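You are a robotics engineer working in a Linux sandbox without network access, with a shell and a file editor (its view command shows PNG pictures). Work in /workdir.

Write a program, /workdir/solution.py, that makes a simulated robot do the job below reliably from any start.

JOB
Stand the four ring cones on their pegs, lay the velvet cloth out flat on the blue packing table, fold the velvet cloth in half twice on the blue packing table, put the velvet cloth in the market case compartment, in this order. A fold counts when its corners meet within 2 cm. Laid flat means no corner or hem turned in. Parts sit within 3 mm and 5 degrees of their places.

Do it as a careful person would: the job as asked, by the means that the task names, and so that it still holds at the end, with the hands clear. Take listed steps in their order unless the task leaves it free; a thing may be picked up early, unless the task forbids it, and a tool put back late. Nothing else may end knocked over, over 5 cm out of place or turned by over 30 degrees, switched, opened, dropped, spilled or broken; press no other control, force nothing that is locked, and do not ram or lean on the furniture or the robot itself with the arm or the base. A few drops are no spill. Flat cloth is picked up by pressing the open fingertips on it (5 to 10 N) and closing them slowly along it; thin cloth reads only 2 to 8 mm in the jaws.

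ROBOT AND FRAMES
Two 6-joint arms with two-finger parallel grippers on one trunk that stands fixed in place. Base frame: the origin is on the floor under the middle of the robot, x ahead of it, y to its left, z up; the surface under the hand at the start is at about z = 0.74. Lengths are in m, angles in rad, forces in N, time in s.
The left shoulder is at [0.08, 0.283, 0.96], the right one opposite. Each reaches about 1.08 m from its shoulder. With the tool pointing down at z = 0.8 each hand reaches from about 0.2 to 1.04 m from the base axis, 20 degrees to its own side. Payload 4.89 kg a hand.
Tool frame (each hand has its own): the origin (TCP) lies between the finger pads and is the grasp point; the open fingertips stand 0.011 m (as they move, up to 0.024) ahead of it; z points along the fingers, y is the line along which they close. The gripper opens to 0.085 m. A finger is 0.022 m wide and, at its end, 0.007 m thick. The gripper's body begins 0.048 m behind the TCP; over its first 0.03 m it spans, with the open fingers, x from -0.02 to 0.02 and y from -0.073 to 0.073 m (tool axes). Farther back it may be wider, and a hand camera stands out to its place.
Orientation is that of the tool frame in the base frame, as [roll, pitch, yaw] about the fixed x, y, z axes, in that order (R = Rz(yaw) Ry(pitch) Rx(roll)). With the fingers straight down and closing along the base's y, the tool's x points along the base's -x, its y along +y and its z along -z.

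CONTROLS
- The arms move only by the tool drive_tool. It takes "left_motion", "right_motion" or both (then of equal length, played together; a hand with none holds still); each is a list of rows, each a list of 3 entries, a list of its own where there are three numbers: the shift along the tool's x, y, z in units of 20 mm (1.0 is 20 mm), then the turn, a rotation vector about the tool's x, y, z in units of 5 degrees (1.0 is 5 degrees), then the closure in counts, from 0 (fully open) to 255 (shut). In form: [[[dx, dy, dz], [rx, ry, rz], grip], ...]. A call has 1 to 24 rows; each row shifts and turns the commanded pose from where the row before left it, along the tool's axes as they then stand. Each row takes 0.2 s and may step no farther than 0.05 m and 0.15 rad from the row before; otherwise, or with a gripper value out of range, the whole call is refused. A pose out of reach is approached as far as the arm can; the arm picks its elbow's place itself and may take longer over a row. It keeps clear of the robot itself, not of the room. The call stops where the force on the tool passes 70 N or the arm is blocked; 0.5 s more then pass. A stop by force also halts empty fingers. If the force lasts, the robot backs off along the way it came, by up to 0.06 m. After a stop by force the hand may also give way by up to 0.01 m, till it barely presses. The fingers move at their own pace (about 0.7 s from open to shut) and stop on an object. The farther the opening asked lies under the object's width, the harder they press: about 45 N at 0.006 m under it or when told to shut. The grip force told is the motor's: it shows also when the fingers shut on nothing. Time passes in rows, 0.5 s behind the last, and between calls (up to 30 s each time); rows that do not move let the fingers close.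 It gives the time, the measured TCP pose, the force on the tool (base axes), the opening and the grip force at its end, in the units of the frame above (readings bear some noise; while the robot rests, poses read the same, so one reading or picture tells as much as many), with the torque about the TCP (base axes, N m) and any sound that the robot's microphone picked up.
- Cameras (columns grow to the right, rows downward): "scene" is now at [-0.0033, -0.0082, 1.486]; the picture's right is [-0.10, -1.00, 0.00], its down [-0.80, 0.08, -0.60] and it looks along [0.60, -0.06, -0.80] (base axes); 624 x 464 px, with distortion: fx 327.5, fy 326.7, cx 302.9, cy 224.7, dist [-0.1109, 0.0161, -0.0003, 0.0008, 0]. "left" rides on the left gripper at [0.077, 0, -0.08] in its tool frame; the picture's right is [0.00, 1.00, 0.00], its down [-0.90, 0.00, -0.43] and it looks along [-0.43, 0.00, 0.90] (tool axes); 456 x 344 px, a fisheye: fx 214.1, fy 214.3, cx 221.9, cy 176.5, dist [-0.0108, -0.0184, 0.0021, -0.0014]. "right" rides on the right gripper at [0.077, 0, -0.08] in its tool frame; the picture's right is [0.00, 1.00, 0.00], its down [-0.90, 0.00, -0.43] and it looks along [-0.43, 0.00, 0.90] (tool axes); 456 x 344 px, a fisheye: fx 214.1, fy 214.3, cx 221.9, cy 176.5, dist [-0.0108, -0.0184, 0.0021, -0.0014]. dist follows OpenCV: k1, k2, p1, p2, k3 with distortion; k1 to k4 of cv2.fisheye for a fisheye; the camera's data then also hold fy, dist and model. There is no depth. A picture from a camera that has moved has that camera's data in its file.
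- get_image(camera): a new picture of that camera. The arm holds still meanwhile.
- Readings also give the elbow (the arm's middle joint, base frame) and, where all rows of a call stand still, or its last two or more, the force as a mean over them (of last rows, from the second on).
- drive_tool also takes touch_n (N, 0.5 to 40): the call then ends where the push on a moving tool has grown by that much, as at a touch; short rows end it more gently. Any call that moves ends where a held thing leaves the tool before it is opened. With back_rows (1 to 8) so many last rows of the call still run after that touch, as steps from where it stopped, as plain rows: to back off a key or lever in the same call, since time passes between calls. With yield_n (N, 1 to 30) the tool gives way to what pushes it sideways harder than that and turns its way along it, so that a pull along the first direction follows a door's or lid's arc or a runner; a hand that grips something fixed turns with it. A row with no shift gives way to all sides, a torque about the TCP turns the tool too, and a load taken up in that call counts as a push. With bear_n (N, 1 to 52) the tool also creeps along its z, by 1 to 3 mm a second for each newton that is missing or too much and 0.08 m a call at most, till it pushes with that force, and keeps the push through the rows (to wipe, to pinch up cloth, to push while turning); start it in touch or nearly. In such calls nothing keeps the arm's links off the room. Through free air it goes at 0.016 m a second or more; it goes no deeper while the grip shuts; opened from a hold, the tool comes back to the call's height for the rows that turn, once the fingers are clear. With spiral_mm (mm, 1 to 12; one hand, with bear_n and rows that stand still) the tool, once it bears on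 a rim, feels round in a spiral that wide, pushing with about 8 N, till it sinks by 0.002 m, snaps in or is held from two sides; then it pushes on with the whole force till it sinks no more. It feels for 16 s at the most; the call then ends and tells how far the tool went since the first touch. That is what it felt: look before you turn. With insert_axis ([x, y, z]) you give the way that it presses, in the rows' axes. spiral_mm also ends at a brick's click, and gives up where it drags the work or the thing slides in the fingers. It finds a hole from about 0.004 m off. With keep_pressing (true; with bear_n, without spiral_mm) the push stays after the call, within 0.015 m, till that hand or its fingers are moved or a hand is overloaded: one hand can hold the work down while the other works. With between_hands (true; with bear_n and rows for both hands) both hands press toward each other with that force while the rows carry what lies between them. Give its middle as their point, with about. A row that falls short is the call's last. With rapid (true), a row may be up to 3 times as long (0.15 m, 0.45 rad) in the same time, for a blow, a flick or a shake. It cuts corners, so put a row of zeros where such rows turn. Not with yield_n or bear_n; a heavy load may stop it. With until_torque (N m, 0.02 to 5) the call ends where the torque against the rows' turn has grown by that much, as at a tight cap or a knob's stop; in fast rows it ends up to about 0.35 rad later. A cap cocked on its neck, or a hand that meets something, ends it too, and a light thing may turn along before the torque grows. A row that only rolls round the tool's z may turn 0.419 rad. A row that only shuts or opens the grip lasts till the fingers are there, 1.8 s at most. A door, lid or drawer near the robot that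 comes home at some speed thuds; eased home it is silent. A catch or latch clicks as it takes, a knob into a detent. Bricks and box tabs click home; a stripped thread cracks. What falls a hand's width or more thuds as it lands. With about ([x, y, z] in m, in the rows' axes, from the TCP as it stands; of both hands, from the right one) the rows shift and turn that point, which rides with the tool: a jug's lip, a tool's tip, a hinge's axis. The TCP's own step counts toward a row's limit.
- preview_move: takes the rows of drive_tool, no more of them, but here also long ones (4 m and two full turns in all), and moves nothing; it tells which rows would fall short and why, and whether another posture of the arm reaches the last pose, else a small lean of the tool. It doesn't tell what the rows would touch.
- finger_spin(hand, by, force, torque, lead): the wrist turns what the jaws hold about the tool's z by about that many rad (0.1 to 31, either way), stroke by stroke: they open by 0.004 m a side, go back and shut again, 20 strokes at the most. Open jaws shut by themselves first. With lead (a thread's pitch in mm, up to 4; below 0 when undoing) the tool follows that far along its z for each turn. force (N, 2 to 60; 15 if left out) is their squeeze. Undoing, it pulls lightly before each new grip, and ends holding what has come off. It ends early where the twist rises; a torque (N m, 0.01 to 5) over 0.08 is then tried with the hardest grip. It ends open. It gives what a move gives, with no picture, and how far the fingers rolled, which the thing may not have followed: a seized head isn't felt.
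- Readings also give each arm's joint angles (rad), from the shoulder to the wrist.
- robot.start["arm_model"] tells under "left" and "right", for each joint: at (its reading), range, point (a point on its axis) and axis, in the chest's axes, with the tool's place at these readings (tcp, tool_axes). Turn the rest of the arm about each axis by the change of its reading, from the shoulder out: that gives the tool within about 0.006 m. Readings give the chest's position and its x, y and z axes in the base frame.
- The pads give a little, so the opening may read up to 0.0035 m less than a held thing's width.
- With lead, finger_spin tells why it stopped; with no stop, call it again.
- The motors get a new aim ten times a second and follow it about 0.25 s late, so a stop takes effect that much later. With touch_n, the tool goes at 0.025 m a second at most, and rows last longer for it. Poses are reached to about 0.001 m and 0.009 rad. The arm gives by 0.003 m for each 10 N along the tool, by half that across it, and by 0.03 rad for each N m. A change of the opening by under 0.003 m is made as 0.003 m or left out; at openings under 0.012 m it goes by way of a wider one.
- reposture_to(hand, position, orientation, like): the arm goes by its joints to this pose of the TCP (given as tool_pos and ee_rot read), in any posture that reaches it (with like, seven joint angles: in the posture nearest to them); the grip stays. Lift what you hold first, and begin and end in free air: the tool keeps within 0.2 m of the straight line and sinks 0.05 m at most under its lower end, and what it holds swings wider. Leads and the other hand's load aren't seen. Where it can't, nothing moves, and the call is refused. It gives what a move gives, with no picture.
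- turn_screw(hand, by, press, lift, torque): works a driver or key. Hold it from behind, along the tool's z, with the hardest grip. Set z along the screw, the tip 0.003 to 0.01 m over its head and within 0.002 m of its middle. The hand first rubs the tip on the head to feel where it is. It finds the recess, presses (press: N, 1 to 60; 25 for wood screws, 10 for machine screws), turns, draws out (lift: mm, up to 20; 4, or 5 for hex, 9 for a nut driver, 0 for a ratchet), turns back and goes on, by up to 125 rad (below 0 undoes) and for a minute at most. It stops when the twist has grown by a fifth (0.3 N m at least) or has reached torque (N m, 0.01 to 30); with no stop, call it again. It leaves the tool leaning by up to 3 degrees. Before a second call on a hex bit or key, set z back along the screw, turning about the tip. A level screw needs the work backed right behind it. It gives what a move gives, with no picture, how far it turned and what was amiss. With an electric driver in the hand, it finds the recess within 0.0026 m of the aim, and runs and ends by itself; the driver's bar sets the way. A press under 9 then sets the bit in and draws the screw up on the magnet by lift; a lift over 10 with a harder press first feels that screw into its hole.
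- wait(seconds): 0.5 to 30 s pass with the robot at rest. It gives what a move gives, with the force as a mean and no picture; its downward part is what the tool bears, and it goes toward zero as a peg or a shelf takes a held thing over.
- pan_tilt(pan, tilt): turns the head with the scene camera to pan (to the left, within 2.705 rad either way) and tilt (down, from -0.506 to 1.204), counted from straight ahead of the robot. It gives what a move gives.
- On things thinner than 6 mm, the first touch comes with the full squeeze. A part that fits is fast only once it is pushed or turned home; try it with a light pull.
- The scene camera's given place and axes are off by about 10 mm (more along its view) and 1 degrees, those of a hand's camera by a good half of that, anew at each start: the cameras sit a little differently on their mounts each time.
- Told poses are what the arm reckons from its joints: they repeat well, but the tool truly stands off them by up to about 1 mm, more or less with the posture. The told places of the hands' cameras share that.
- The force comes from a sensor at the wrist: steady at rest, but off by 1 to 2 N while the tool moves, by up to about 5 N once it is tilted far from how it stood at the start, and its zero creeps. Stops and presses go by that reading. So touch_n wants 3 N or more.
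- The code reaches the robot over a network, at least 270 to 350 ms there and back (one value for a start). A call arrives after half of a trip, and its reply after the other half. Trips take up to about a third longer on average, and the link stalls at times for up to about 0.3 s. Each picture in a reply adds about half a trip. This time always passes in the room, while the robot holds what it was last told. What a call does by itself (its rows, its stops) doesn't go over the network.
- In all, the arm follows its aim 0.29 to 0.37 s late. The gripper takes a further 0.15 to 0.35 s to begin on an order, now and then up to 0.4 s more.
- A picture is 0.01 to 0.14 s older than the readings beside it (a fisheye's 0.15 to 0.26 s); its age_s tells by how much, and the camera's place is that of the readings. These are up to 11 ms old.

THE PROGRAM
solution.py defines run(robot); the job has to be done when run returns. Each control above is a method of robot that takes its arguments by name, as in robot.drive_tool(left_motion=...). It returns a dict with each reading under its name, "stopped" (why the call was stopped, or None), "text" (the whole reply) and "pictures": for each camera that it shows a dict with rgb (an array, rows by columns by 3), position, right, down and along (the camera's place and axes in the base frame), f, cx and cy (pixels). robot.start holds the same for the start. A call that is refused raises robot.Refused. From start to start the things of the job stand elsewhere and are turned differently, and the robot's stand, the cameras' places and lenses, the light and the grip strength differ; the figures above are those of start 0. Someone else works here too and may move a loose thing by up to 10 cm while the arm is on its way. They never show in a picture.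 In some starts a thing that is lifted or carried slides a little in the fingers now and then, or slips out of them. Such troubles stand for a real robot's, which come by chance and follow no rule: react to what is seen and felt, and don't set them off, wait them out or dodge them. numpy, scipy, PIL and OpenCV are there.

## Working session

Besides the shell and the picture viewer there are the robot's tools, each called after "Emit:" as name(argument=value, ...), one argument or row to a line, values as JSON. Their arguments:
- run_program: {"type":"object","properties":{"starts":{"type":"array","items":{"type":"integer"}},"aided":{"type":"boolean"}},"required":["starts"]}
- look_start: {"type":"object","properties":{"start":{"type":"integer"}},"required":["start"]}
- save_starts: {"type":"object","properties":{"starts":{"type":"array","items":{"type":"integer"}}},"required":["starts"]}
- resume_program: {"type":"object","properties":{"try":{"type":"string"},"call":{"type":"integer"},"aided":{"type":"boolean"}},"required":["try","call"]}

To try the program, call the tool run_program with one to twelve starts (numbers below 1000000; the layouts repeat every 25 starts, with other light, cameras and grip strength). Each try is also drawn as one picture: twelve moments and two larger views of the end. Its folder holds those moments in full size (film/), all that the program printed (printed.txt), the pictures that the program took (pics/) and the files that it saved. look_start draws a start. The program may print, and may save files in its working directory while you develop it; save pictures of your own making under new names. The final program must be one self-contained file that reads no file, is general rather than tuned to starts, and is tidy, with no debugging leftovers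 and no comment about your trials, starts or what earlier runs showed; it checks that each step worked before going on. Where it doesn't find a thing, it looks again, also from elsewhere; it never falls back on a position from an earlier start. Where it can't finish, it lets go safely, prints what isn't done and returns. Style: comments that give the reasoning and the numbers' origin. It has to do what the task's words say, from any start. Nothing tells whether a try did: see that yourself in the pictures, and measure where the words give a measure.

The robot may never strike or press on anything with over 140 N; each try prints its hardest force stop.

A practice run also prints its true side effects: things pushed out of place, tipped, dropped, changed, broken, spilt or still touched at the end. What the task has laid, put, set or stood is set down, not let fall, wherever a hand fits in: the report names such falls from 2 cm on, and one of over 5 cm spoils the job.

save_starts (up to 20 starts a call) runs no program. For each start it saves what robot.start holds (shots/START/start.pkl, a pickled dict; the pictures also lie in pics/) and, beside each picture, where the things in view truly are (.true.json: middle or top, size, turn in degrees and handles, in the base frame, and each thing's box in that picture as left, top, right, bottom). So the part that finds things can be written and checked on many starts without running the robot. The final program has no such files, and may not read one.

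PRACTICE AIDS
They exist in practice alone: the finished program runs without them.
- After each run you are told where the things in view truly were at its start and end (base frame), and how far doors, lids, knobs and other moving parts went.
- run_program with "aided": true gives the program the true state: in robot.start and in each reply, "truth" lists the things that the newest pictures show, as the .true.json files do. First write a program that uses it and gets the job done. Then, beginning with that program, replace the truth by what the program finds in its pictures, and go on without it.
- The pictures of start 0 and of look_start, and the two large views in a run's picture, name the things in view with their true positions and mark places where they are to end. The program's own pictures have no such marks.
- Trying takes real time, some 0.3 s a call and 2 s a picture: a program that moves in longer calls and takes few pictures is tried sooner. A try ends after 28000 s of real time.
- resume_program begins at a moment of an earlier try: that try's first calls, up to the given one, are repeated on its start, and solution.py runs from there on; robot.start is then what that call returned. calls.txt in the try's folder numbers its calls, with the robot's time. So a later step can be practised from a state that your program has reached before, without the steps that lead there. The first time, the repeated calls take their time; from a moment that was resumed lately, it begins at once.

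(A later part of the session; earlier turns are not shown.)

View /workdir/view/m0.png

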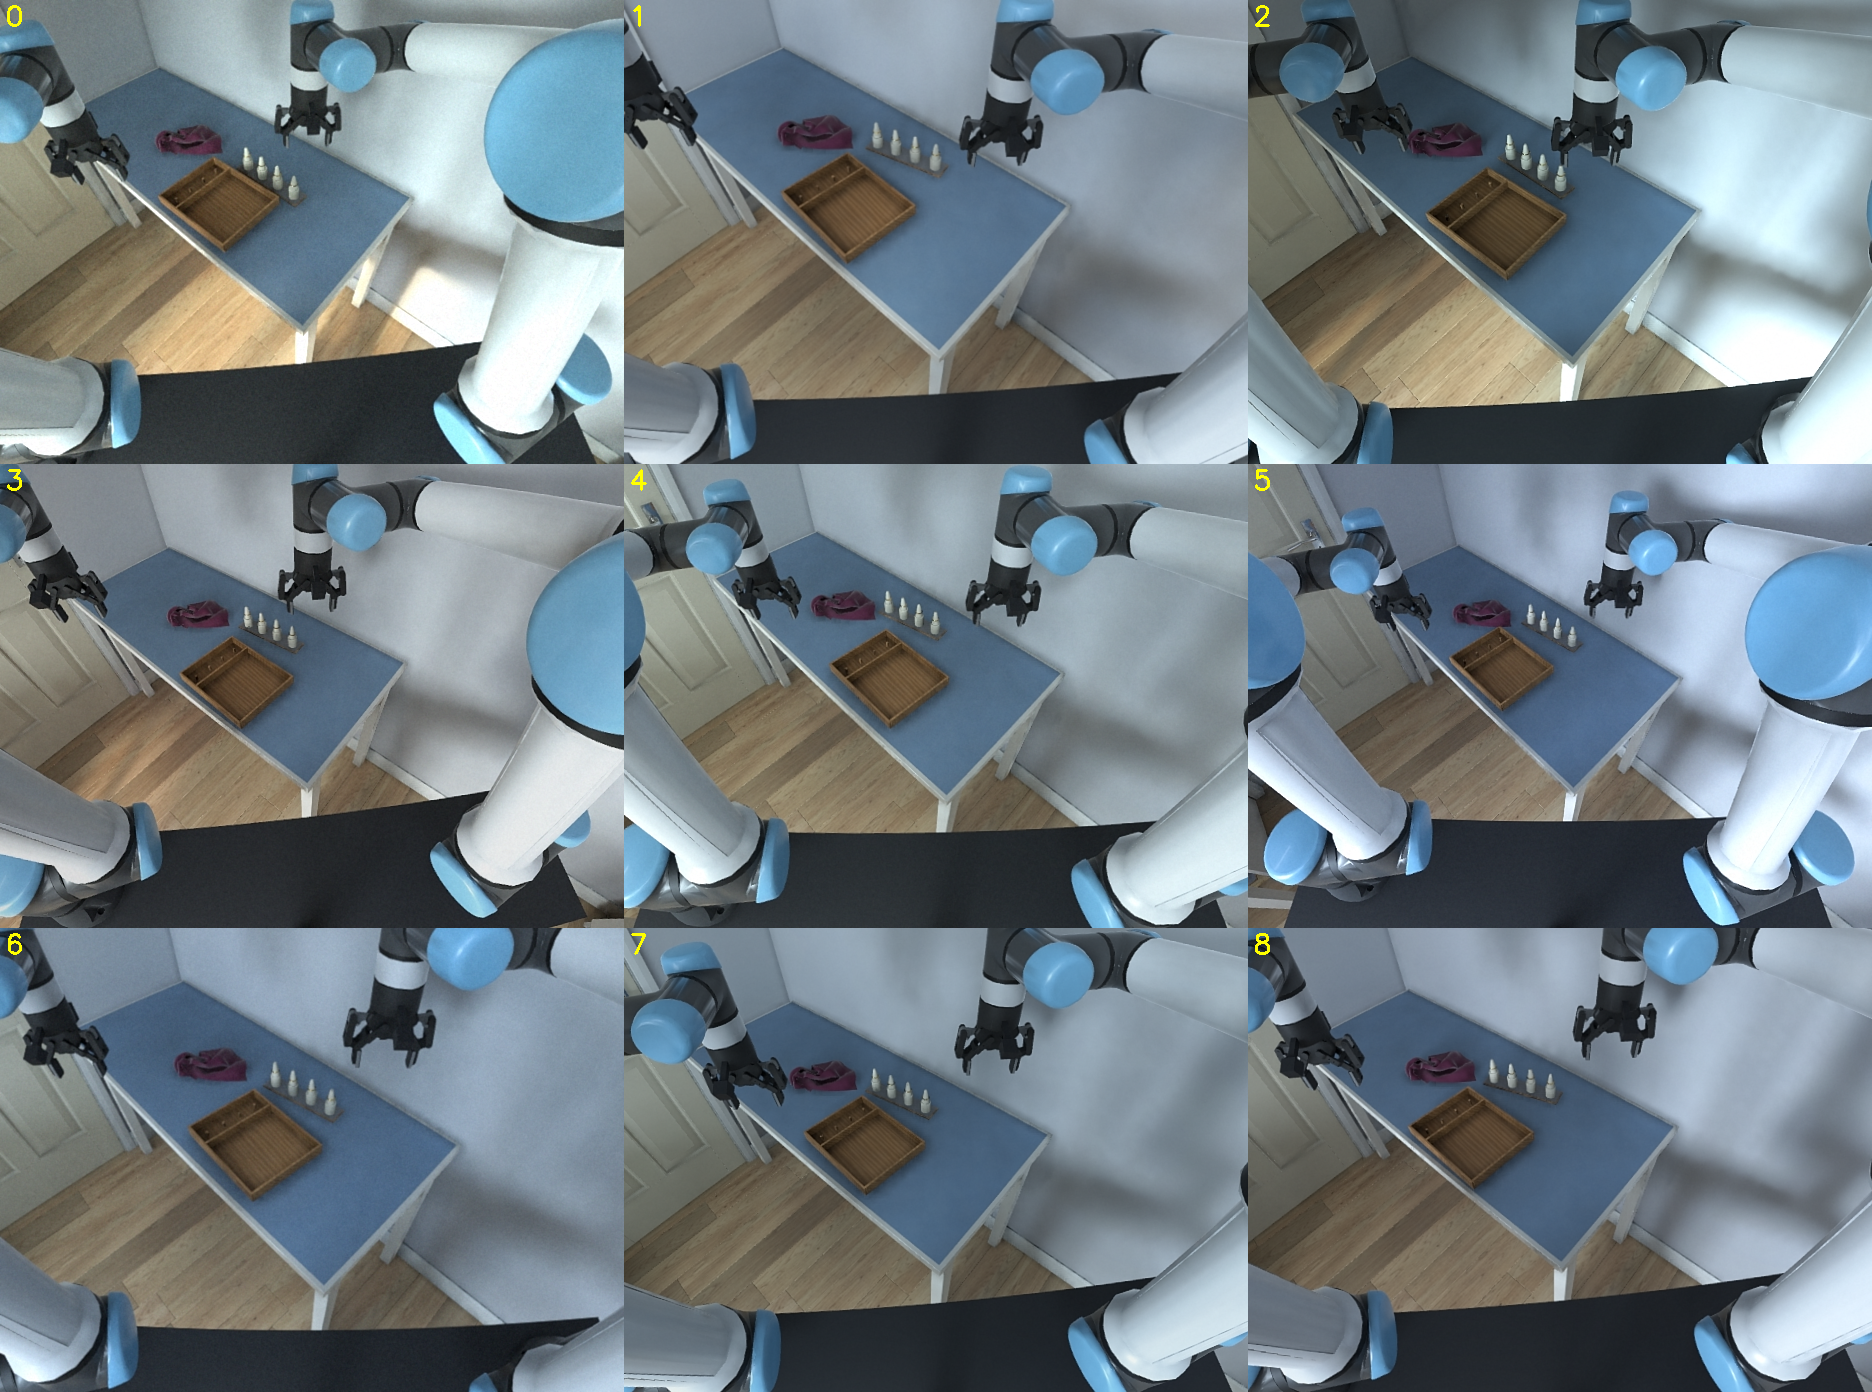

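View /workdir/view/m1.png

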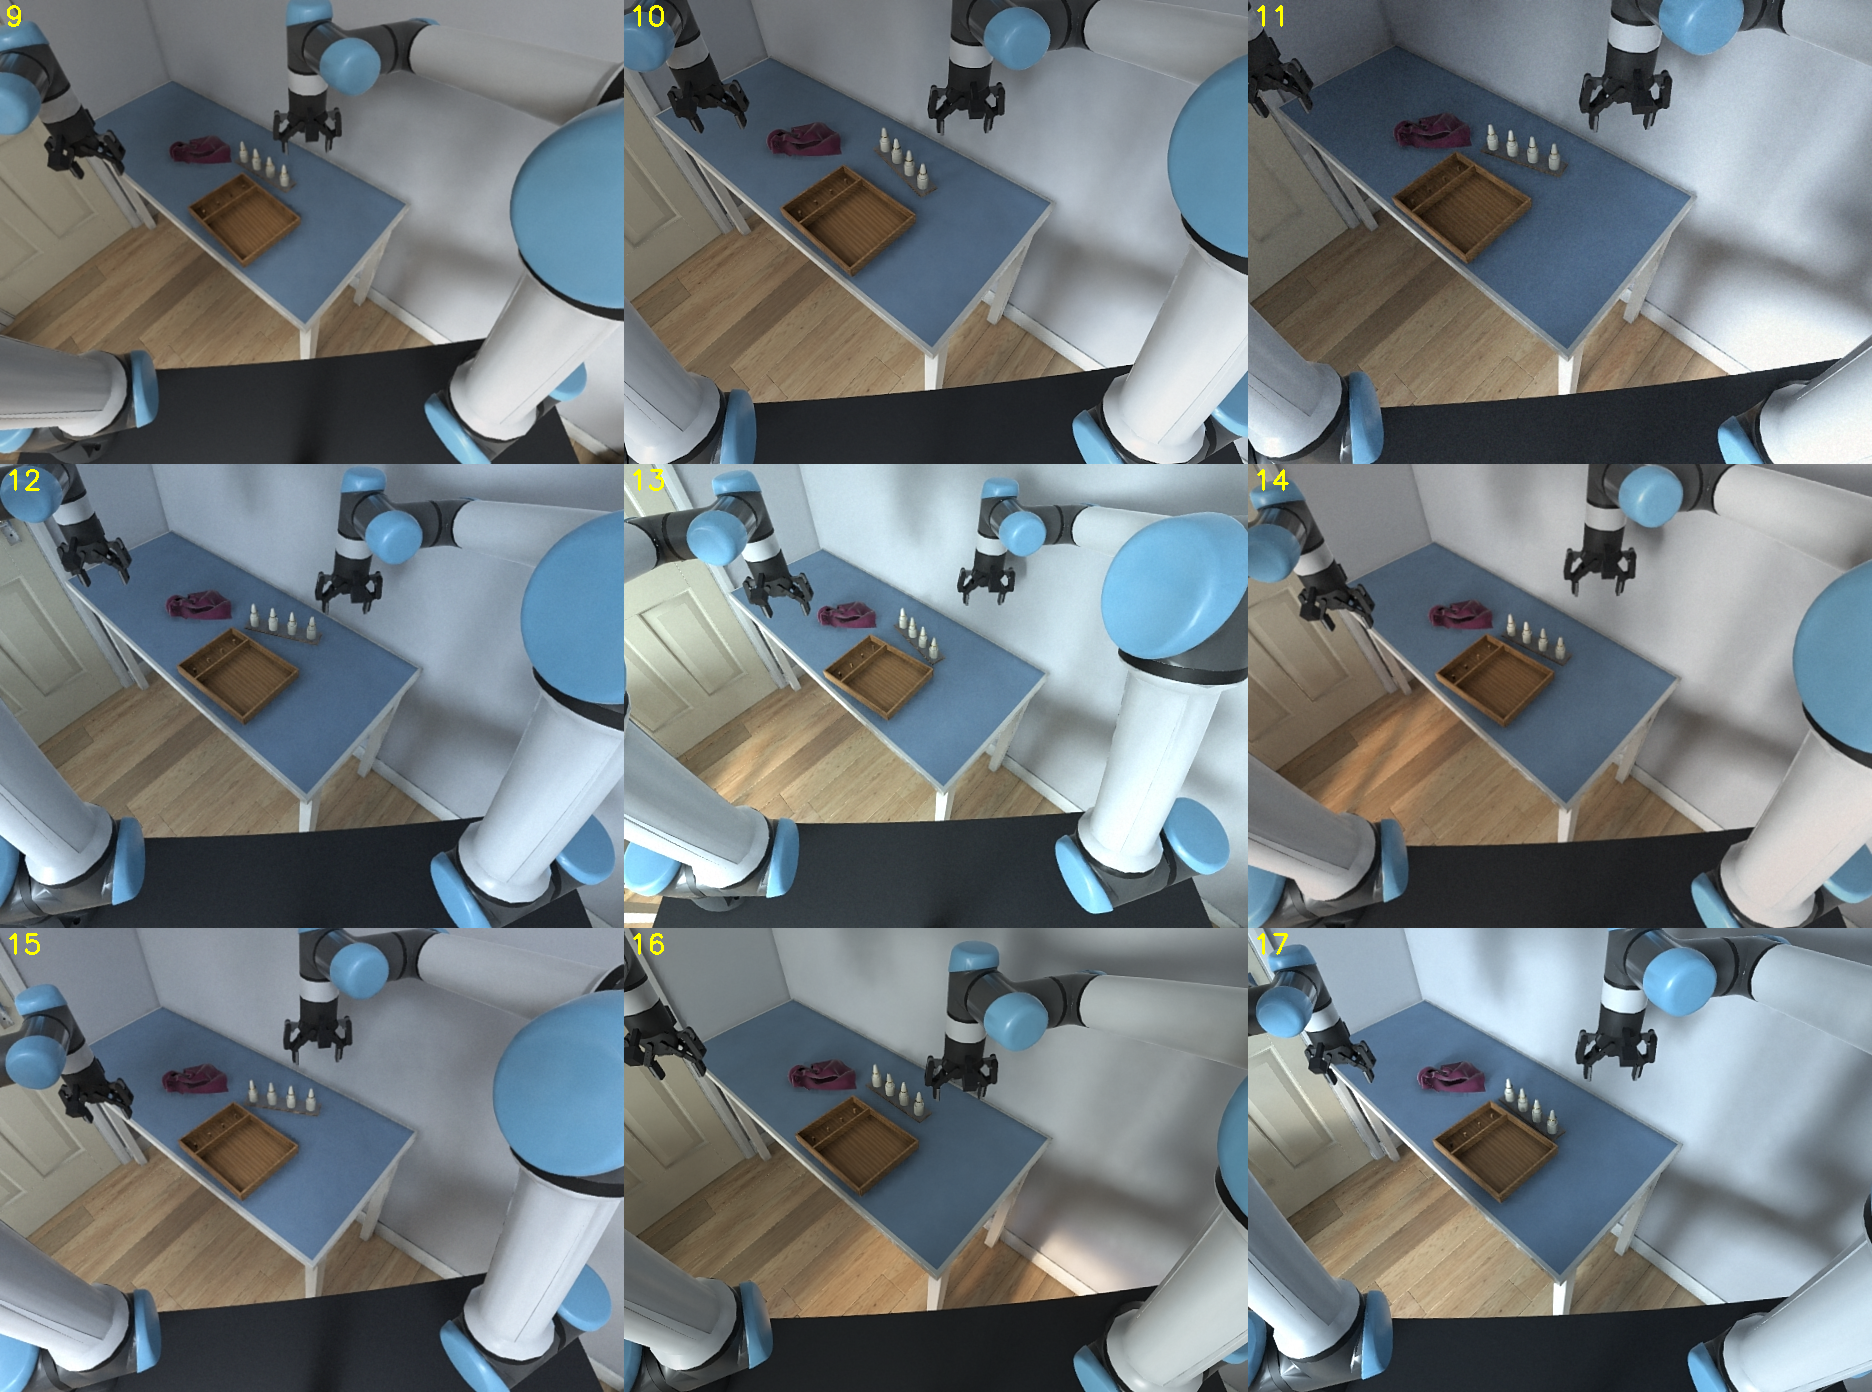

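View /workdir/view/m2.png

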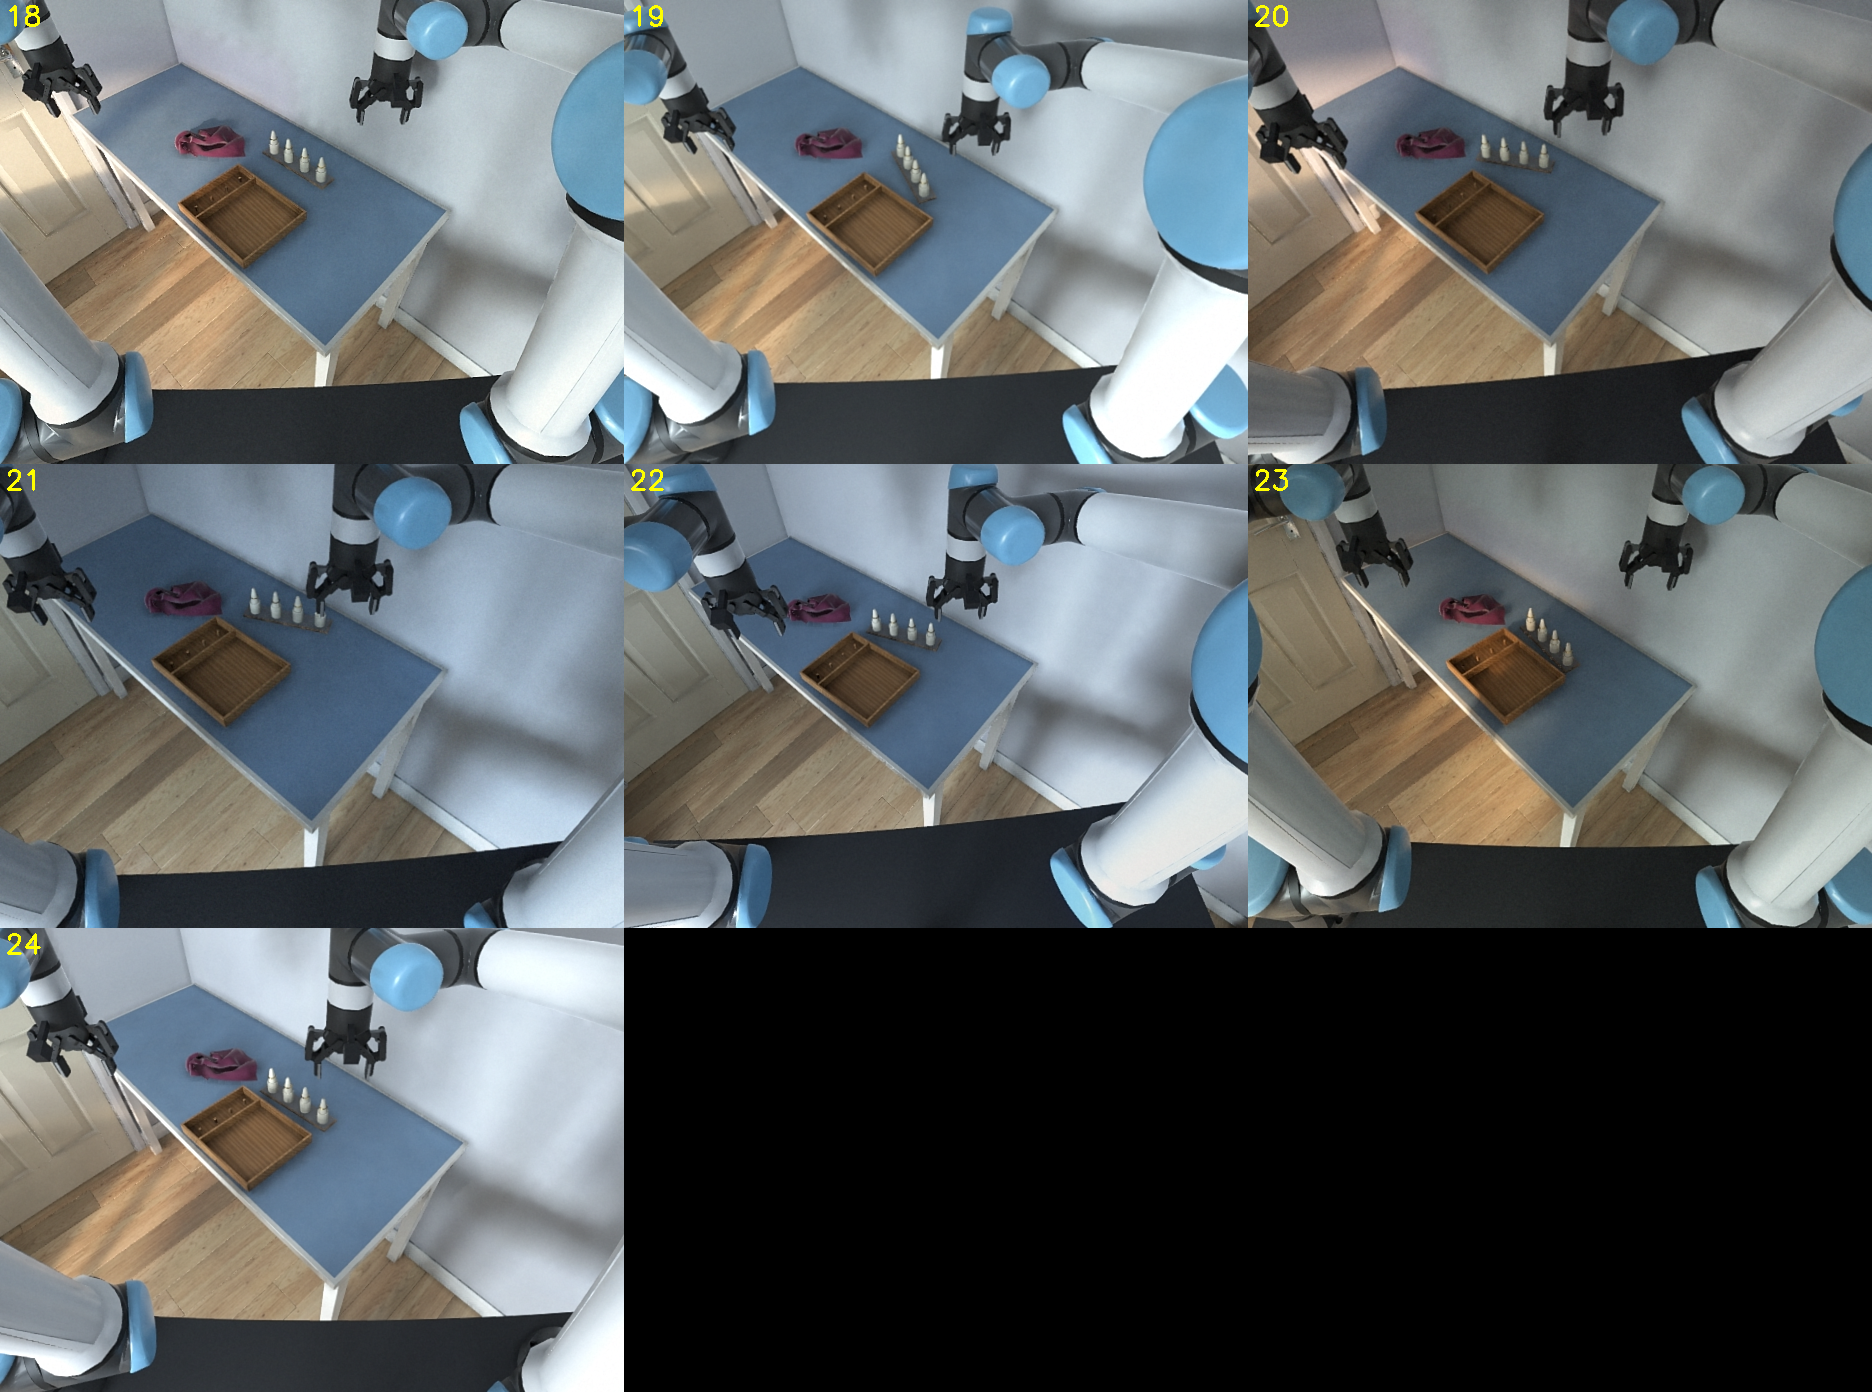

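```bash
cd /workdir; cat > dev/lay.py <<'E'
import json,pickle,numpy as np
def truth(s):
    T={}
    for c in ('scene','left','right'):
        for t in json.load(open(f'shots/{s}/pics/000_{c}.true.json'))['things']:
            k=t['name']+(str(t['centre']) if t['name']=='ring cone' else '')
            T[k]=t
    return T
if __name__=='__main__':
  for s in range(25):
    T=truth(s); d=pickle.load(open(f'shots/{s}/start.pkl','rb'))
    tb=T['blue packing table']; a=np.radians(tb['yaw']); R=np.array([[np.cos(a),np.sin(a)],[-np.sin(a),np.cos(a)]])
    f=lambda p:np.round(R@(np.array(p[:2])-tb['top'][:2]),3)
    print(s,'table',tb['top'],tb['size'],tb['yaw'],'L',d['left_tool_pos'],'R',d['right_tool_pos'],d['head pan, tilt'])
    for k,t in T.items():
        if k.startswith('ring') or k.startswith('blue'): continue
        p=t.get('centre',t.get('top'))
        print('    ',k,p,'tab',f(p),t.get('size'),t.get('yaw'),t.get('lies_open',''),t.get('top_z',''))
E
python3 dev/lay.py
```

```text
0 table [0.902, 0.23, 0.74] [0.52, 1.3] 135.0 L [0.5, 0.3483, 1.0122] R [0.6055, -0.087, 0.985] [-0.099, 0.927]
     market case [0.651, 0.161, 0.756] tab [0.129 0.226] [0.28, 0.22, 0.032] -134.0  
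     velvet cloth [0.949, 0.301, 0.755] tab [ 0.017 -0.083] None None 0.35 0.788
     market case compartment [0.624, 0.133, 0.746] tab [0.128 0.265] [0.19, 0.208] -134.0  
     grey cone board [0.723, 0.008, 0.743] tab [-0.03   0.284] [0.25, 0.056, 0.006] -136.0  
1 table [0.902, 0.23, 0.74] [0.52, 1.3] 135.0 L [0.5201, 0.4208, 1.083] R [0.5353, -0.1674, 0.9935] [-0.061, 0.908]
     market case [0.65, 0.161, 0.756] tab [0.129 0.227] [0.28, 0.22, 0.032] -139.0  
     velvet cloth [0.949, 0.301, 0.755] tab [ 0.017 -0.083] None None 0.35 0.788
     market case compartment [0.621, 0.135, 0.746] tab [0.132 0.266] [0.19, 0.208] -139.0  
     grey cone board [0.831, 0.007, 0.743] tab [-0.107  0.208] [0.25, 0.056, 0.006] -122.0  
2 table [0.902, 0.23, 0.74] [0.52, 1.3] 135.0 L [0.6326, 0.3267, 0.9904] R [0.5522, -0.0956, 0.997] [-0.04, 0.902]
     market case [0.619, 0.114, 0.756] tab [0.118 0.282] [0.28, 0.22, 0.032] -133.0  
     velvet cloth [0.949, 0.301, 0.755] tab [ 0.017 -0.083] None None 0.35 0.788
     market case compartment [0.593, 0.085, 0.746] tab [0.116 0.321] [0.19, 0.208] -133.0  
     grey cone board [0.794, 0.011, 0.743] tab [-0.078  0.231] [0.25, 0.056, 0.006] -135.0  
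3 table [0.902, 0.23, 0.74] [0.52, 1.3] 135.0 L [0.5537, 0.418, 1.0832] R [0.5532, -0.0894, 1.0447] [-0.101, 0.922]
     market case [0.611, 0.132, 0.756] tab [0.136 0.275] [0.28, 0.22, 0.032] -137.0  
     velvet cloth [0.949, 0.301, 0.755] tab [ 0.017 -0.083] None None 0.35 0.788
     market case compartment [0.583, 0.105, 0.746] tab [0.137 0.314] [0.19, 0.208] -137.0  
     grey cone board [0.807, 0.017, 0.743] tab [-0.083  0.218] [0.25, 0.056, 0.006] -130.0  
4 table [0.902, 0.23, 0.74] [0.52, 1.3] 135.0 L [0.6131, 0.3561, 0.9909] R [0.5375, -0.1592, 1.0218] [-0.019, 0.897]
     market case [0.619, 0.106, 0.756] tab [0.112 0.288] [0.28, 0.22, 0.032] -137.0  
     velvet cloth [0.949, 0.301, 0.755] tab [ 0.017 -0.083] None None 0.35 0.788
     market case compartment [0.59, 0.079, 0.746] tab [0.114 0.327] [0.19, 0.208] -137.0  
5 table [0.902, 0.23, 0.74] [0.52, 1.3] 135.0 L [0.6057, 0.3905, 0.9841] R [0.6461, -0.1481, 0.9861] [-0.005, 0.904]
     market case [0.671, 0.18, 0.756] tab [0.128 0.199] [0.28, 0.22, 0.032] -135.0  
     velvet cloth [0.949, 0.301, 0.755] tab [ 0.017 -0.083] None None 0.35 0.788
     market case compartment [0.643, 0.152, 0.746] tab [0.128 0.238] [0.19, 0.208] -135.0  
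     grey cone board [0.839, 0.013, 0.743] tab [-0.109  0.198] [0.25, 0.056, 0.006] -129.0  
6 table [0.902, 0.23, 0.74] [0.52, 1.3] 135.0 L [0.5781, 0.4381, 1.0297] R [0.5417, -0.1449, 1.076] [-0.012, 0.899]
     market case [0.632, 0.122, 0.756] tab [0.115 0.267] [0.28, 0.22, 0.032] -138.0  
     velvet cloth [0.949, 0.301, 0.755] tab [ 0.017 -0.083] None None 0.35 0.788
     market case compartment [0.603, 0.096, 0.746] tab [0.117 0.306] [0.19, 0.208] -138.0  
     grey cone board [0.8, -0.004, 0.743] tab [-0.093  0.238] [0.25, 0.056, 0.006] -127.0  
7 table [0.902, 0.23, 0.74] [0.52, 1.3] 135.0 L [0.5116, 0.3038, 1.0383] R [0.5337, -0.17, 1.0689] [-0.075, 0.909]
     market case [0.637, 0.131, 0.756] tab [0.117 0.257] [0.28, 0.22, 0.032] -139.0  
     velvet cloth [0.949, 0.301, 0.755] tab [ 0.017 -0.083] None None 0.35 0.788
     market case compartment [0.608, 0.106, 0.746] tab [0.12  0.296] [0.19, 0.208] -139.0  
8 table [0.902, 0.23, 0.74] [0.52, 1.3] 135.0 L [0.5292, 0.3723, 1.0619] R [0.5356, -0.1651, 1.079] [-0.099, 0.911]
     market case [0.643, 0.166, 0.756] tab [0.138 0.228] [0.28, 0.22, 0.032] -137.0  
     velvet cloth [0.949, 0.301, 0.755] tab [ 0.017 -0.083] None None 0.35 0.788
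     market case compartment [0.614, 0.14, 0.746] tab [0.14  0.267] [0.19, 0.208] -137.0  
9 table [0.902, 0.23, 0.74] [0.52, 1.3] 135.0 L [0.508, 0.3763, 1.0626] R [0.5548, -0.0754, 1.0461] [-0.094, 0.916]
     market case [0.61, 0.112, 0.756] tab [0.123 0.29 ] [0.28, 0.22, 0.032] -140.0  
     velvet cloth [0.949, 0.301, 0.755] tab [ 0.017 -0.083] None None 0.35 0.788
     market case compartment [0.58, 0.087, 0.746] tab [0.127 0.329] [0.19, 0.208] -140.0  
     grey cone board [0.814, 0.046, 0.743] tab [-0.068  0.192] [0.25, 0.056, 0.006] -134.0  
10 table [0.902, 0.23, 0.74] [0.52, 1.3] 135.0 L [0.66, 0.3613, 1.0316] R [0.6024, -0.1442, 1.0237] [-0.084, 0.906]
     market case [0.62, 0.135, 0.756] tab [0.132 0.267] [0.28, 0.22, 0.032] -137.0  
     velvet cloth [0.949, 0.301, 0.755] tab [ 0.017 -0.083] None None 0.35 0.788
     market case compartment [0.592, 0.109, 0.746] tab [0.134 0.305] [0.19, 0.208] -137.0  
     grey cone board [0.799, -0.02, 0.743] tab [-0.104  0.25 ] [0.25, 0.056, 0.006] -149.0  
11 table [0.902, 0.23, 0.74] [0.52, 1.3] 135.0 L [0.6521, 0.4642, 1.0704] R [0.5359, -0.1643, 1.0615] [-0.084, 0.911]
     market case [0.651, 0.178, 0.756] tab [0.141 0.214] [0.28, 0.22, 0.032] -135.0  
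     velvet cloth [0.949, 0.301, 0.755] tab [ 0.017 -0.083] None None 0.35 0.788
     market case compartment [0.624, 0.151, 0.746] tab [0.141 0.252] [0.19, 0.208] -135.0  
12 table [0.902, 0.23, 0.74] [0.52, 1.3] 135.0 L [0.6572, 0.3939, 1.0581] R [0.6048, -0.1556, 0.9885] [-0.073, 0.908]
     market case [0.628, 0.128, 0.756] tab [0.122 0.266] [0.28, 0.22, 0.032] -134.0  
     velvet cloth [0.949, 0.301, 0.755] tab [ 0.017 -0.083] None None 0.35 0.788
     market case compartment [0.602, 0.1, 0.746] tab [0.12  0.304] [0.19, 0.208] -134.0  
     grey cone board [0.807, -0.007, 0.743] tab [-0.1    0.235] [0.25, 0.056, 0.006] -111.0  
13 table [0.902, 0.23, 0.74] [0.52, 1.3] 135.0 L [0.58, 0.3157, 1.051] R [0.6803, -0.175, 0.991] [-0.009, 0.906]
     market case [0.635, 0.139, 0.756] tab [0.124 0.253] [0.28, 0.22, 0.032] -129.0  
     velvet cloth [0.949, 0.301, 0.755] tab [ 0.017 -0.083] None None 0.35 0.788
     market case compartment [0.61, 0.109, 0.746] tab [0.121 0.292] [0.19, 0.208] -129.0  
     grey cone board [0.795, 0.008, 0.743] tab [-0.081  0.233] [0.25, 0.056, 0.006] -147.0  
14 table [0.902, 0.23, 0.74] [0.52, 1.3] 135.0 L [0.5697, 0.4232, 1.0399] R [0.6081, -0.1282, 1.072] [-0.038, 0.897]
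     market case [0.647, 0.14, 0.756] tab [0.117 0.244] [0.28, 0.22, 0.032] -130.0  
     velvet cloth [0.949, 0.301, 0.755] tab [ 0.017 -0.083] None None 0.35 0.788
     market case compartment [0.622, 0.11, 0.746] tab [0.113 0.283] [0.19, 0.208] -130.0  
     grey cone board [0.785, 0.018, 0.743] tab [-0.067  0.233] [0.25, 0.056, 0.006] -126.0  
15 table [0.902, 0.23, 0.74] [0.52, 1.3] 135.0 L [0.552, 0.3899, 0.983] R [0.6075, -0.0976, 1.0494] [-0.101, 0.916]
     market case [0.617, 0.128, 0.756] tab [0.129 0.274] [0.28, 0.22, 0.032] -138.0  
     velvet cloth [0.949, 0.301, 0.755] tab [ 0.017 -0.083] None None 0.35 0.788
     market case compartment [0.588, 0.102, 0.746] tab [0.132 0.313] [0.19, 0.208] -138.0  
     grey cone board [0.791, -0.015, 0.743] tab [-0.095  0.252] [0.25, 0.056, 0.006] -109.0  
16 table [0.902, 0.23, 0.74] [0.52, 1.3] 135.0 L [0.5781, 0.4671, 1.0708] R [0.5499, -0.1114, 0.9951] [-0.061, 0.899]
     market case [0.638, 0.148, 0.756] tab [0.129 0.245] [0.28, 0.22, 0.032] -136.0  
     velvet cloth [0.949, 0.301, 0.755] tab [ 0.017 -0.083] None None 0.35 0.788
     market case compartment [0.61, 0.121, 0.746] tab [0.129 0.284] [0.19, 0.208] -136.0  
     grey cone board [0.82, 0.029, 0.743] tab [-0.084  0.2  ] [0.25, 0.056, 0.006] -137.0  
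17 table [0.902, 0.23, 0.74] [0.52, 1.3] 135.0 L [0.6484, 0.4307, 0.9975] R [0.5378, -0.158, 1.0691] [-0.033, 0.901]
     market case [0.627, 0.116, 0.756] tab [0.114 0.275] [0.28, 0.22, 0.032] -134.0  
     velvet cloth [0.949, 0.301, 0.755] tab [ 0.017 -0.083] None None 0.35 0.788
     market case compartment [0.6, 0.088, 0.746] tab [0.113 0.314] [0.19, 0.208] -134.0  
     grey cone board [0.761, 0.016, 0.743] tab [-0.052  0.251] [0.25, 0.056, 0.006] -138.0  
18 table [0.902, 0.23, 0.74] [0.52, 1.3] 135.0 L [0.648, 0.4691, 1.0847] R [0.6486, -0.1864, 1.0301] [-0.024, 0.899]
     market case [0.634, 0.156, 0.756] tab [0.137 0.242] [0.28, 0.22, 0.032] -136.0  
     velvet cloth [0.949, 0.301, 0.755] tab [ 0.017 -0.083] None None 0.35 0.788
     market case compartment [0.606, 0.129, 0.746] tab [0.138 0.281] [0.19, 0.208] -136.0  
     grey cone board [0.826, 0.001, 0.743] tab [-0.108  0.216] [0.25, 0.056, 0.006] -134.0  
19 table [0.902, 0.23, 0.74] [0.52, 1.3] 135.0 L [0.6171, 0.4536, 1.023] R [0.6053, -0.1448, 0.9894] [-0.049, 0.906]
     market case [0.603, 0.124, 0.756] tab [0.136 0.286] [0.28, 0.22, 0.032] -134.0  
     velvet cloth [0.949, 0.301, 0.755] tab [ 0.017 -0.083] None None 0.35 0.788
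     market case compartment [0.576, 0.096, 0.746] tab [0.136 0.325] [0.19, 0.208] -134.0  
     grey cone board [0.792, 0.001, 0.743] tab [-0.084  0.24 ] [0.25, 0.056, 0.006] -160.0  
20 table [0.902, 0.23, 0.74] [0.52, 1.3] 135.0 L [0.5106, 0.3756, 1.0649] R [0.544, -0.135, 1.0755] [-0.101, 0.92]
     market case [0.608, 0.112, 0.756] tab [0.124 0.291] [0.28, 0.22, 0.032] -135.0  
     velvet cloth [0.949, 0.301, 0.755] tab [ 0.017 -0.083] None None 0.35 0.788
     market case compartment [0.58, 0.084, 0.746] tab [0.124 0.331] [0.19, 0.208] -135.0  
21 table [0.902, 0.23, 0.74] [0.52, 1.3] 135.0 L [0.5577, 0.3889, 1.0284] R [0.5458, -0.1281, 1.0211] [-0.073, 0.904]
     market case [0.664, 0.152, 0.756] tab [0.113 0.223] [0.28, 0.22, 0.032] -135.0  
     velvet cloth [0.949, 0.301, 0.755] tab [ 0.017 -0.083] None None 0.35 0.788
     market case compartment [0.636, 0.125, 0.746] tab [0.114 0.262] [0.19, 0.208] -135.0  
     grey cone board [0.846, -0.023, 0.743] tab [-0.139  0.218] [0.25, 0.056, 0.006] -111.0  
22 table [0.902, 0.23, 0.74] [0.52, 1.3] 135.0 L [0.4906, 0.2711, 1.0621] R [0.5419, -0.1431, 1.0229] [-0.099, 0.913]
     market case [0.617, 0.123, 0.756] tab [0.126 0.277] [0.28, 0.22, 0.032] -133.0  
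     velvet cloth [0.949, 0.301, 0.755] tab [ 0.017 -0.083] None None 0.35 0.788
     market case compartment [0.59, 0.094, 0.746] tab [0.124 0.317] [0.19, 0.208] -133.0  
     grey cone board [0.783, -0.014, 0.743] tab [-0.088  0.257] [0.25, 0.056, 0.006] -116.0  
23 table [0.902, 0.23, 0.74] [0.52, 1.3] 135.0 L [0.62, 0.3717, 1.0857] R [0.6421, -0.2061, 1.0702] [0.01, 0.897]
     market case [0.654, 0.142, 0.756] tab [0.113 0.238] [0.28, 0.22, 0.032] -136.0  
     velvet cloth [0.949, 0.301, 0.755] tab [ 0.017 -0.083] None None 0.35 0.788
     market case compartment [0.626, 0.115, 0.746] tab [0.114 0.276] [0.19, 0.208] -136.0  
     grey cone board [0.78, 0.017, 0.743] tab [-0.064  0.237] [0.25, 0.056, 0.006] -143.0  
24 table [0.902, 0.23, 0.74] [0.52, 1.3] 135.0 L [0.522, 0.4187, 1.0703] R [0.5573, -0.0593, 1.0294] [0.002, 0.899]
     market case [0.645, 0.174, 0.756] tab [0.142 0.221] [0.28, 0.22, 0.032] -134.0  
     velvet cloth [0.949, 0.301, 0.755] tab [ 0.017 -0.083] None None 0.35 0.788
     market case compartment [0.618, 0.146, 0.746] tab [0.141 0.26 ] [0.19, 0.208] -134.0  
     grey cone board [0.765, 0.039, 0.743] tab [-0.038  0.232] [0.25, 0.056, 0.006] -131.0  
```

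```bash
cd /workdir; cat > dev/base.py <<'E'
import numpy as np, cv2, pickle, json, time
from scipy.spatial.transform import Rotation as Rot
np.set_printoptions(precision=4, suppress=True, linewidth=160)
def unit(v):
    v=np.asarray(v,float); return v/np.linalg.norm(v)
def down(yaw=0.0, lean=0.0, toward=None):
    """fingers down; yaw=0: camera on the robot's side. lean: fingertips swing out toward heading `toward`."""
    R=Rot.from_euler('z',yaw).as_matrix()@np.diag([-1.,1,-1])
    t=yaw if toward is None else toward
    return Rot.from_rotvec(lean*np.array([np.sin(t),-np.cos(t),0])).as_matrix()@R
class Bot:
    def __init__(s,robot):
        s.r=robot; s.last=robot.start; s.grip={}
        for h in('left','right'):
            s.grip[h]=0 if s.last[h+'_opening']>0.08 else (255 if s.last[h+'_finger_force']>5 else s.counts(s.last[h+'_opening']))
        s.n=0
    @staticmethod
    def counts(w): return float(np.clip(255*(1-w/0.085),0,255))
    def pose(s,h): return np.array(s.last[h+'_tool_pos']),Rot.from_euler('xyz',s.last[h+'_ee_rot']).as_matrix()
    def rows(s,h,way,step=0.04,turn=0.13,n=None):
        p,R=s.pose(h); rows=[]; g=s.grip[h]
        for w in way:
            p1=p if w[0] is None else np.array(w[0],float); R1=R if len(w)<2 or w[1] is None else w[1]
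            g1=g if len(w)<3 or w[2] is None else w[2]
            rv=Rot.from_matrix(R.T@R1).as_rotvec()
            k=max(1,int(np.ceil(max(np.linalg.norm(p1-p)/step,np.linalg.norm(rv)/turn))))
            if len(w)>3: k=max(k,w[3])
            d=(p1-p)/k; dR=Rot.from_rotvec(rv/k).as_matrix()
            for i in range(k):
                rows.append([(R.T@d/0.02).tolist(),(np.degrees(rv/k)/5).tolist(),float(g+(g1-g)*(i+1)/k)]); R=R@dR
            p,R,g=p1,R1,g1
        return rows
    def play(s,rows,**kw):
        n=max(len(v) for v in rows.values())
        for h,v in rows.items(): v+= [[[0,0,0],[0,0,0],v[-1][2]]]*(n-len(v))
        for i in range(0,n,24):
            s.last=s.r.drive_tool(**{h+'_motion':v[i:i+24] for h,v in rows.items()},**kw); s.n+=1
            for h,v in rows.items(): s.grip[h]=v[i:i+24][-1][2]
            if s.last['stopped']: break
        return s.last
    def go(s,h,*way,step=0.04,turn=0.13,**kw): return s.play({h:s.rows(h,way,step,turn)},**kw)
    def go2(s,wl,wr,step=0.04,turn=0.13,**kw): return s.play({'left':s.rows('left',wl,step,turn),'right':s.rows('right',wr,step,turn)},**kw)
    def pic(s,c,name=None):
        r=s.r.get_image(camera=c); s.n+=1; s.seen=r
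        p=r['pictures'][c]
        if name: pickle.dump((p,{k:v for k,v in r.items() if k!='pictures'},{k:v for k,v in s.last.items() if k!='pictures'}),open(name+'.pkl','wb'))
        return p
    def say(s,h,tag=''):
        l=s.last
        print(tag,'n',s.n,'t',l['t'],h,l[h+'_tool_pos'],l[h+'_ee_rot'],'F',l[h+'_ft_force'],'open',l[h+'_opening'],l[h+'_finger_force'],'stop',l['stopped'])
    def cloth(s,tag=''):
        for t in s.seen.get('truth',[]):
            if t['name']=='velvet cloth': print(tag,{k:v for k,v in t.items() if k not in('name','box')})
E
cat > dev/e1.py <<'E'
def run(robot):
    b=Bot(robot); t0=time.time()
    T=robot.start['truth']; print(type(T), T if not isinstance(T,list) else len(T))
    if isinstance(T,dict): T=T['things']
    case=[t for t in T if t['name']=='market case'][0]
    cones=[np.array(t['centre']) for t in T if t['name']=='ring cone']
    c=np.array(case['centre']); a=np.radians(case['yaw']); u=-np.array([np.cos(a),np.sin(a),0])
    row=c+u*0.1
    b.go2([([0.45,0.5,1.05],)],[([cones[0][0]*0+np.mean(cones,0)[0]-0.03,np.mean(cones,0)[1]+0.03,0.89],down(np.radians(-45)))]); b.say('right'); print(b.last['text']); print(b.last.keys(), b.last['pictures'].keys())
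    b.pic('right','cones_a'); print(b.seen['text']); print(b.seen.keys())
    b.go('right',([cones[1][0]-0.03,cones[1][1]+0.03,0.86],down(np.radians(-45),0.4))); b.say('right')
    b.pic('right','cones_b')
    b.go('right',([0.6,-0.15,0.95],down(0)),([0.45,-0.3,1.0],down(0))); b.say('right')
    b.go('left',([row[0],row[1],0.85],down(np.radians(45)))); b.say('left')
    b.pic('left','pegs_a')
    b.go('left',([row[0],row[1],0.80],down(np.radians(45),0.4))); b.say('left')
    b.pic('left','pegs_b')
    b.go('left',([row[0],row[1],0.95],down(0)),([0.92,0.3,0.95],down(0,-0.1))); b.say('left')
    b.pic('left','cloth_a'); b.cloth()
    b.go('left',([0.92,0.3,0.86],down(0,0))); b.say('left')
    b.pic('left','cloth_b')
    print('real',time.time()-t0)
E
cat dev/base.py dev/e1.py > solution.py
```

```text
(no output)
```

Emit:
run_program(
  starts=[0],
  aided=true,
)

```text
start 0: the program ran to its end; ended at 21 s after 13 calls; force stops 0; side effects: none; picture: runs/003_start0/film.png
truly, at the start (base frame, m): market case middle [0.651, 0.161, 0.756], turned -134.0 degrees; ring cone middle [0.792, 0.075, 0.786], turned 134.0 degrees; ring cone middle [0.746, 0.03, 0.786], turned 134.0 degrees; ring cone middle [0.7, -0.015, 0.786], turned 134.0 degrees; ring cone middle [0.655, -0.059, 0.786], turned 134.0 degrees; velvet cloth middle [0.949, 0.301, 0.755], its own corners [[0.97, 0.364, 0.741], [0.883, 0.323, 0.741], [0.879, 0.163, 0.741], [1.029, 0.34, 0.741]], 35% lying open; blue packing table top [0.902, 0.23, 0.74], turned 135.0 degrees; market case compartment top [0.624, 0.133, 0.746], turned -134.0 degrees; grey cone board middle [0.723, 0.008, 0.743], turned -136.0 degrees
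truly, at the end (base frame, m): market case middle [0.651, 0.161, 0.756], turned -134.0 degrees; ring cone middle [0.792, 0.075, 0.786], turned 134.0 degrees; ring cone middle [0.746, 0.03, 0.786], turned 134.0 degrees; ring cone middle [0.7, -0.015, 0.786], turned 134.0 degrees; ring cone middle [0.655, -0.059, 0.786], turned 134.0 degrees; velvet cloth middle [0.949, 0.301, 0.755], its own corners [[0.97, 0.364, 0.741], [0.883, 0.323, 0.741], [0.879, 0.163, 0.741], [1.029, 0.34, 0.741]], 35% lying open; blue packing table top [0.902, 0.23, 0.74], turned 135.0 degrees; market case compartment top [0.624, 0.133, 0.746], turned -134.0 degrees; grey cone board middle [0.723, 0.008, 0.743], turned -136.0 degrees
97] [-3.138, 0.0, 2.353] F [0.7, -0.6, 0.6] open 0.0853 0.0 stop None
t: 2.2
left_tool_pos: [0.4497, 0.5001, 1.0504]
left_ee_rot: [-3.14, 0.0, -3.142]
left_ft_force: [0.1, -0.1, 0.0]
left_wrist_torque: [0.01, 0.01, -0.01]
left_opening: 0.0853
left_finger_force: 0.0
left_joint angles: [-0.546, -0.26, 0.0, 2.032, 1.772, 1.571, -0.546]
left_elbow: [-0.0302, 0.357, 1.3711]
right_tool_pos: [0.6928, 0.0381, 0.8897]
right_ee_rot: [-3.138, 0.0, 2.353]
right_ft_force: [0.7, -0.6, 0.6]
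right_wrist_torque: [0.1, 0.09, 0.01]
right_opening: 0.0853
right_finger_force: 0.0
right_joint angles: [0.454, 0.784, 0.0, 1.121, 1.902, 1.573, 1.243]
right_elbow: [0.3269, -0.282, 1.261]
left joints allow a turn about the tool's z of: [2.443, -3.491]
right joints allow a turn about the tool's z of: [1.745, -4.189]
chest position: [-0.0001, 0.0001, 0.9601]
chest axes: [[1.0, 0.0001, 0.0001], [-0.0001, 1.0, -0.0001], [-0.0001, 0.0001, 1.0]]
head pan, tilt: [-0.099, 0.927]
dict_keys(['stopped', 'text', 't', 'left_tool_pos', 'left_ee_rot', 'left_ft_force', 'left_wrist_torque', 'left_opening', 'left_finger_force', 'left_joint angles', 'left_elbow', 'right_tool_pos', 'right_ee_rot', 'right_ft_force', 'right_wrist_torque', 'right_opening', 'right_finger_force', 'right_joint angles', 'right_elbow', "left joints allow a turn about the tool's z of", "right joints allow a turn about the tool's z of", 'chest position', 'chest axes', 'head pan, tilt', 'truth', 'pictures']) dict_keys([])
taken
dict_keys(['stopped', 'text', 'taken', 'truth', 'pictures'])
 n 3 t 4.5 right [0.716, 0.0599, 0.8605] [3.138, 0.402, 2.358] F [-1.5, 0.5, 0.5] open 0.0853 0.1 stop None
 n 5 t 8.5 right [0.4497, -0.3, 0.9986] [3.133, -0.001, 3.138] F [0.2, -0.4, 0.5] open 0.0853 0.1 stop None
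 n 6 t 11.7 left [0.7208, 0.2332, 0.8494] [3.135, 0.0, -2.358] F [-0.9, 0.6, -0.1] open 0.0853 0.0 stop None
 n 8 t 13.9 left [0.7209, 0.2328, 0.8002] [-3.135, 0.399, -2.353] F [1.7, 1.3, 0.4] open 0.0853 0.1 stop None
 n 10 t 18.1 left [0.9189, 0.3002, 0.9495] [3.138, -0.094, -3.14] F [-0.2, -0.2, -0.5] open 0.0853 0.1 stop None
 {'centre': [0.949, 0.301, 0.755], 'corners': [[0.879, 0.163, 0.741], [1.026, 0.227, 0.748], [0.991, 0.393, 0.753], [0.899, 0.379, 0.745]], 'top_z': 0.788, 'own_corners': [[0.97, 0.364, 0.741], [0.883, 0.323, 0.741], [0.879, 0.163, 0.741], [1.029, 0.34, 0.741]], 'lies_open': 0.35}
 n 12 t 20.1 left [0.9199, 0.3, 0.8615] [3.14, -0.009, -3.14] F [-0.1, 0.0, 0.8] open 0.0853 0.1 stop None
real 21.317222356796265
```

```bash
cd /workdir; ls -R runs/003_start0 | head -60; cat runs/003_start0/calls.txt | cut -c1-200; cat > dev/show.py <<'E'
import sys,pickle,cv2,numpy as np
# show.py out scale cols files...
out,sc,cols=sys.argv[1],float(sys.argv[2]),int(sys.argv[3]); ims=[]
for f in sys.argv[4:]:
    crop=None
    if '@' in f: f,c=f.split('@'); crop=[int(x) for x in c.split(',')]
    im=pickle.load(open(f,'rb'))[0]['rgb'][:,:,::-1] if f.endswith('pkl') else cv2.imread(f)
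    if crop: im=im[crop[1]:crop[3],crop[0]:crop[2]]
    im=cv2.resize(im,None,fx=sc,fy=sc,interpolation=cv2.INTER_CUBIC if sc>=1 else cv2.INTER_AREA).copy()
    cv2.putText(im,f.split('/')[-1][:-4],(3,14),0,0.5,(0,255,255),1); ims.append(im)
H=max(i.shape[0] for i in ims); W=max(i.shape[1] for i in ims)
ims=[np.pad(i,((0,H-i.shape[0]),(0,W-i.shape[1]),(0,0))) for i in ims]
while len(ims)%cols: ims.append(ims[0]*0)
cv2.imwrite('view/'+out+'.png',np.vstack([np.hstack(ims[i:i+cols]) for i in range(0,len(ims),cols)]))
E
D=$(dirname $(find runs/003_start0 -name cones_a.pkl)); python3 dev/show.py a 1.7 2 $D/cones_a.pkl $D/cones_b.pkl $D/pegs_a.pkl $D/pegs_b.pkl $D/cloth_a.pkl $D/cloth_b.pkl
```

```text
runs/003_start0:
calls.txt
cloth_a.pkl
cloth_b.pkl
cones_a.pkl
cones_b.pkl
film
film.png
pegs_a.pkl
pegs_b.pkl
pics
printed.txt
solution.py

runs/003_start0/film:
00_0s.png
01_0s.png
02_8s.png
03_8s.png
04_8s.png
05_14s.png
06_14s.png
07_20s.png
08_20s.png
09_20s.png
10_21s.png
11_21s.png

runs/003_start0/pics:
000_left.json
000_left.png
000_right.json
000_right.png
000_scene.json
000_scene.png
002_right.json
002_right.png
004_right.json
004_right.png
008_left.json
008_left.png
011_left.json
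011_left.png
013_left.json
013_left.png
016_left.json
016_left.png
1 2.2 s drive_tool
2 2.5 s get_image
3 4.5 s drive_tool
4 4.8 s get_image
5 8.5 s drive_tool
6 11.7 s drive_tool
7 12.0 s get_image
8 13.9 s drive_tool
9 14.2 s get_image
10 18.1 s drive_tool
11 18.4 s get_image
12 20.1 s drive_tool
13 20.4 s get_image
```

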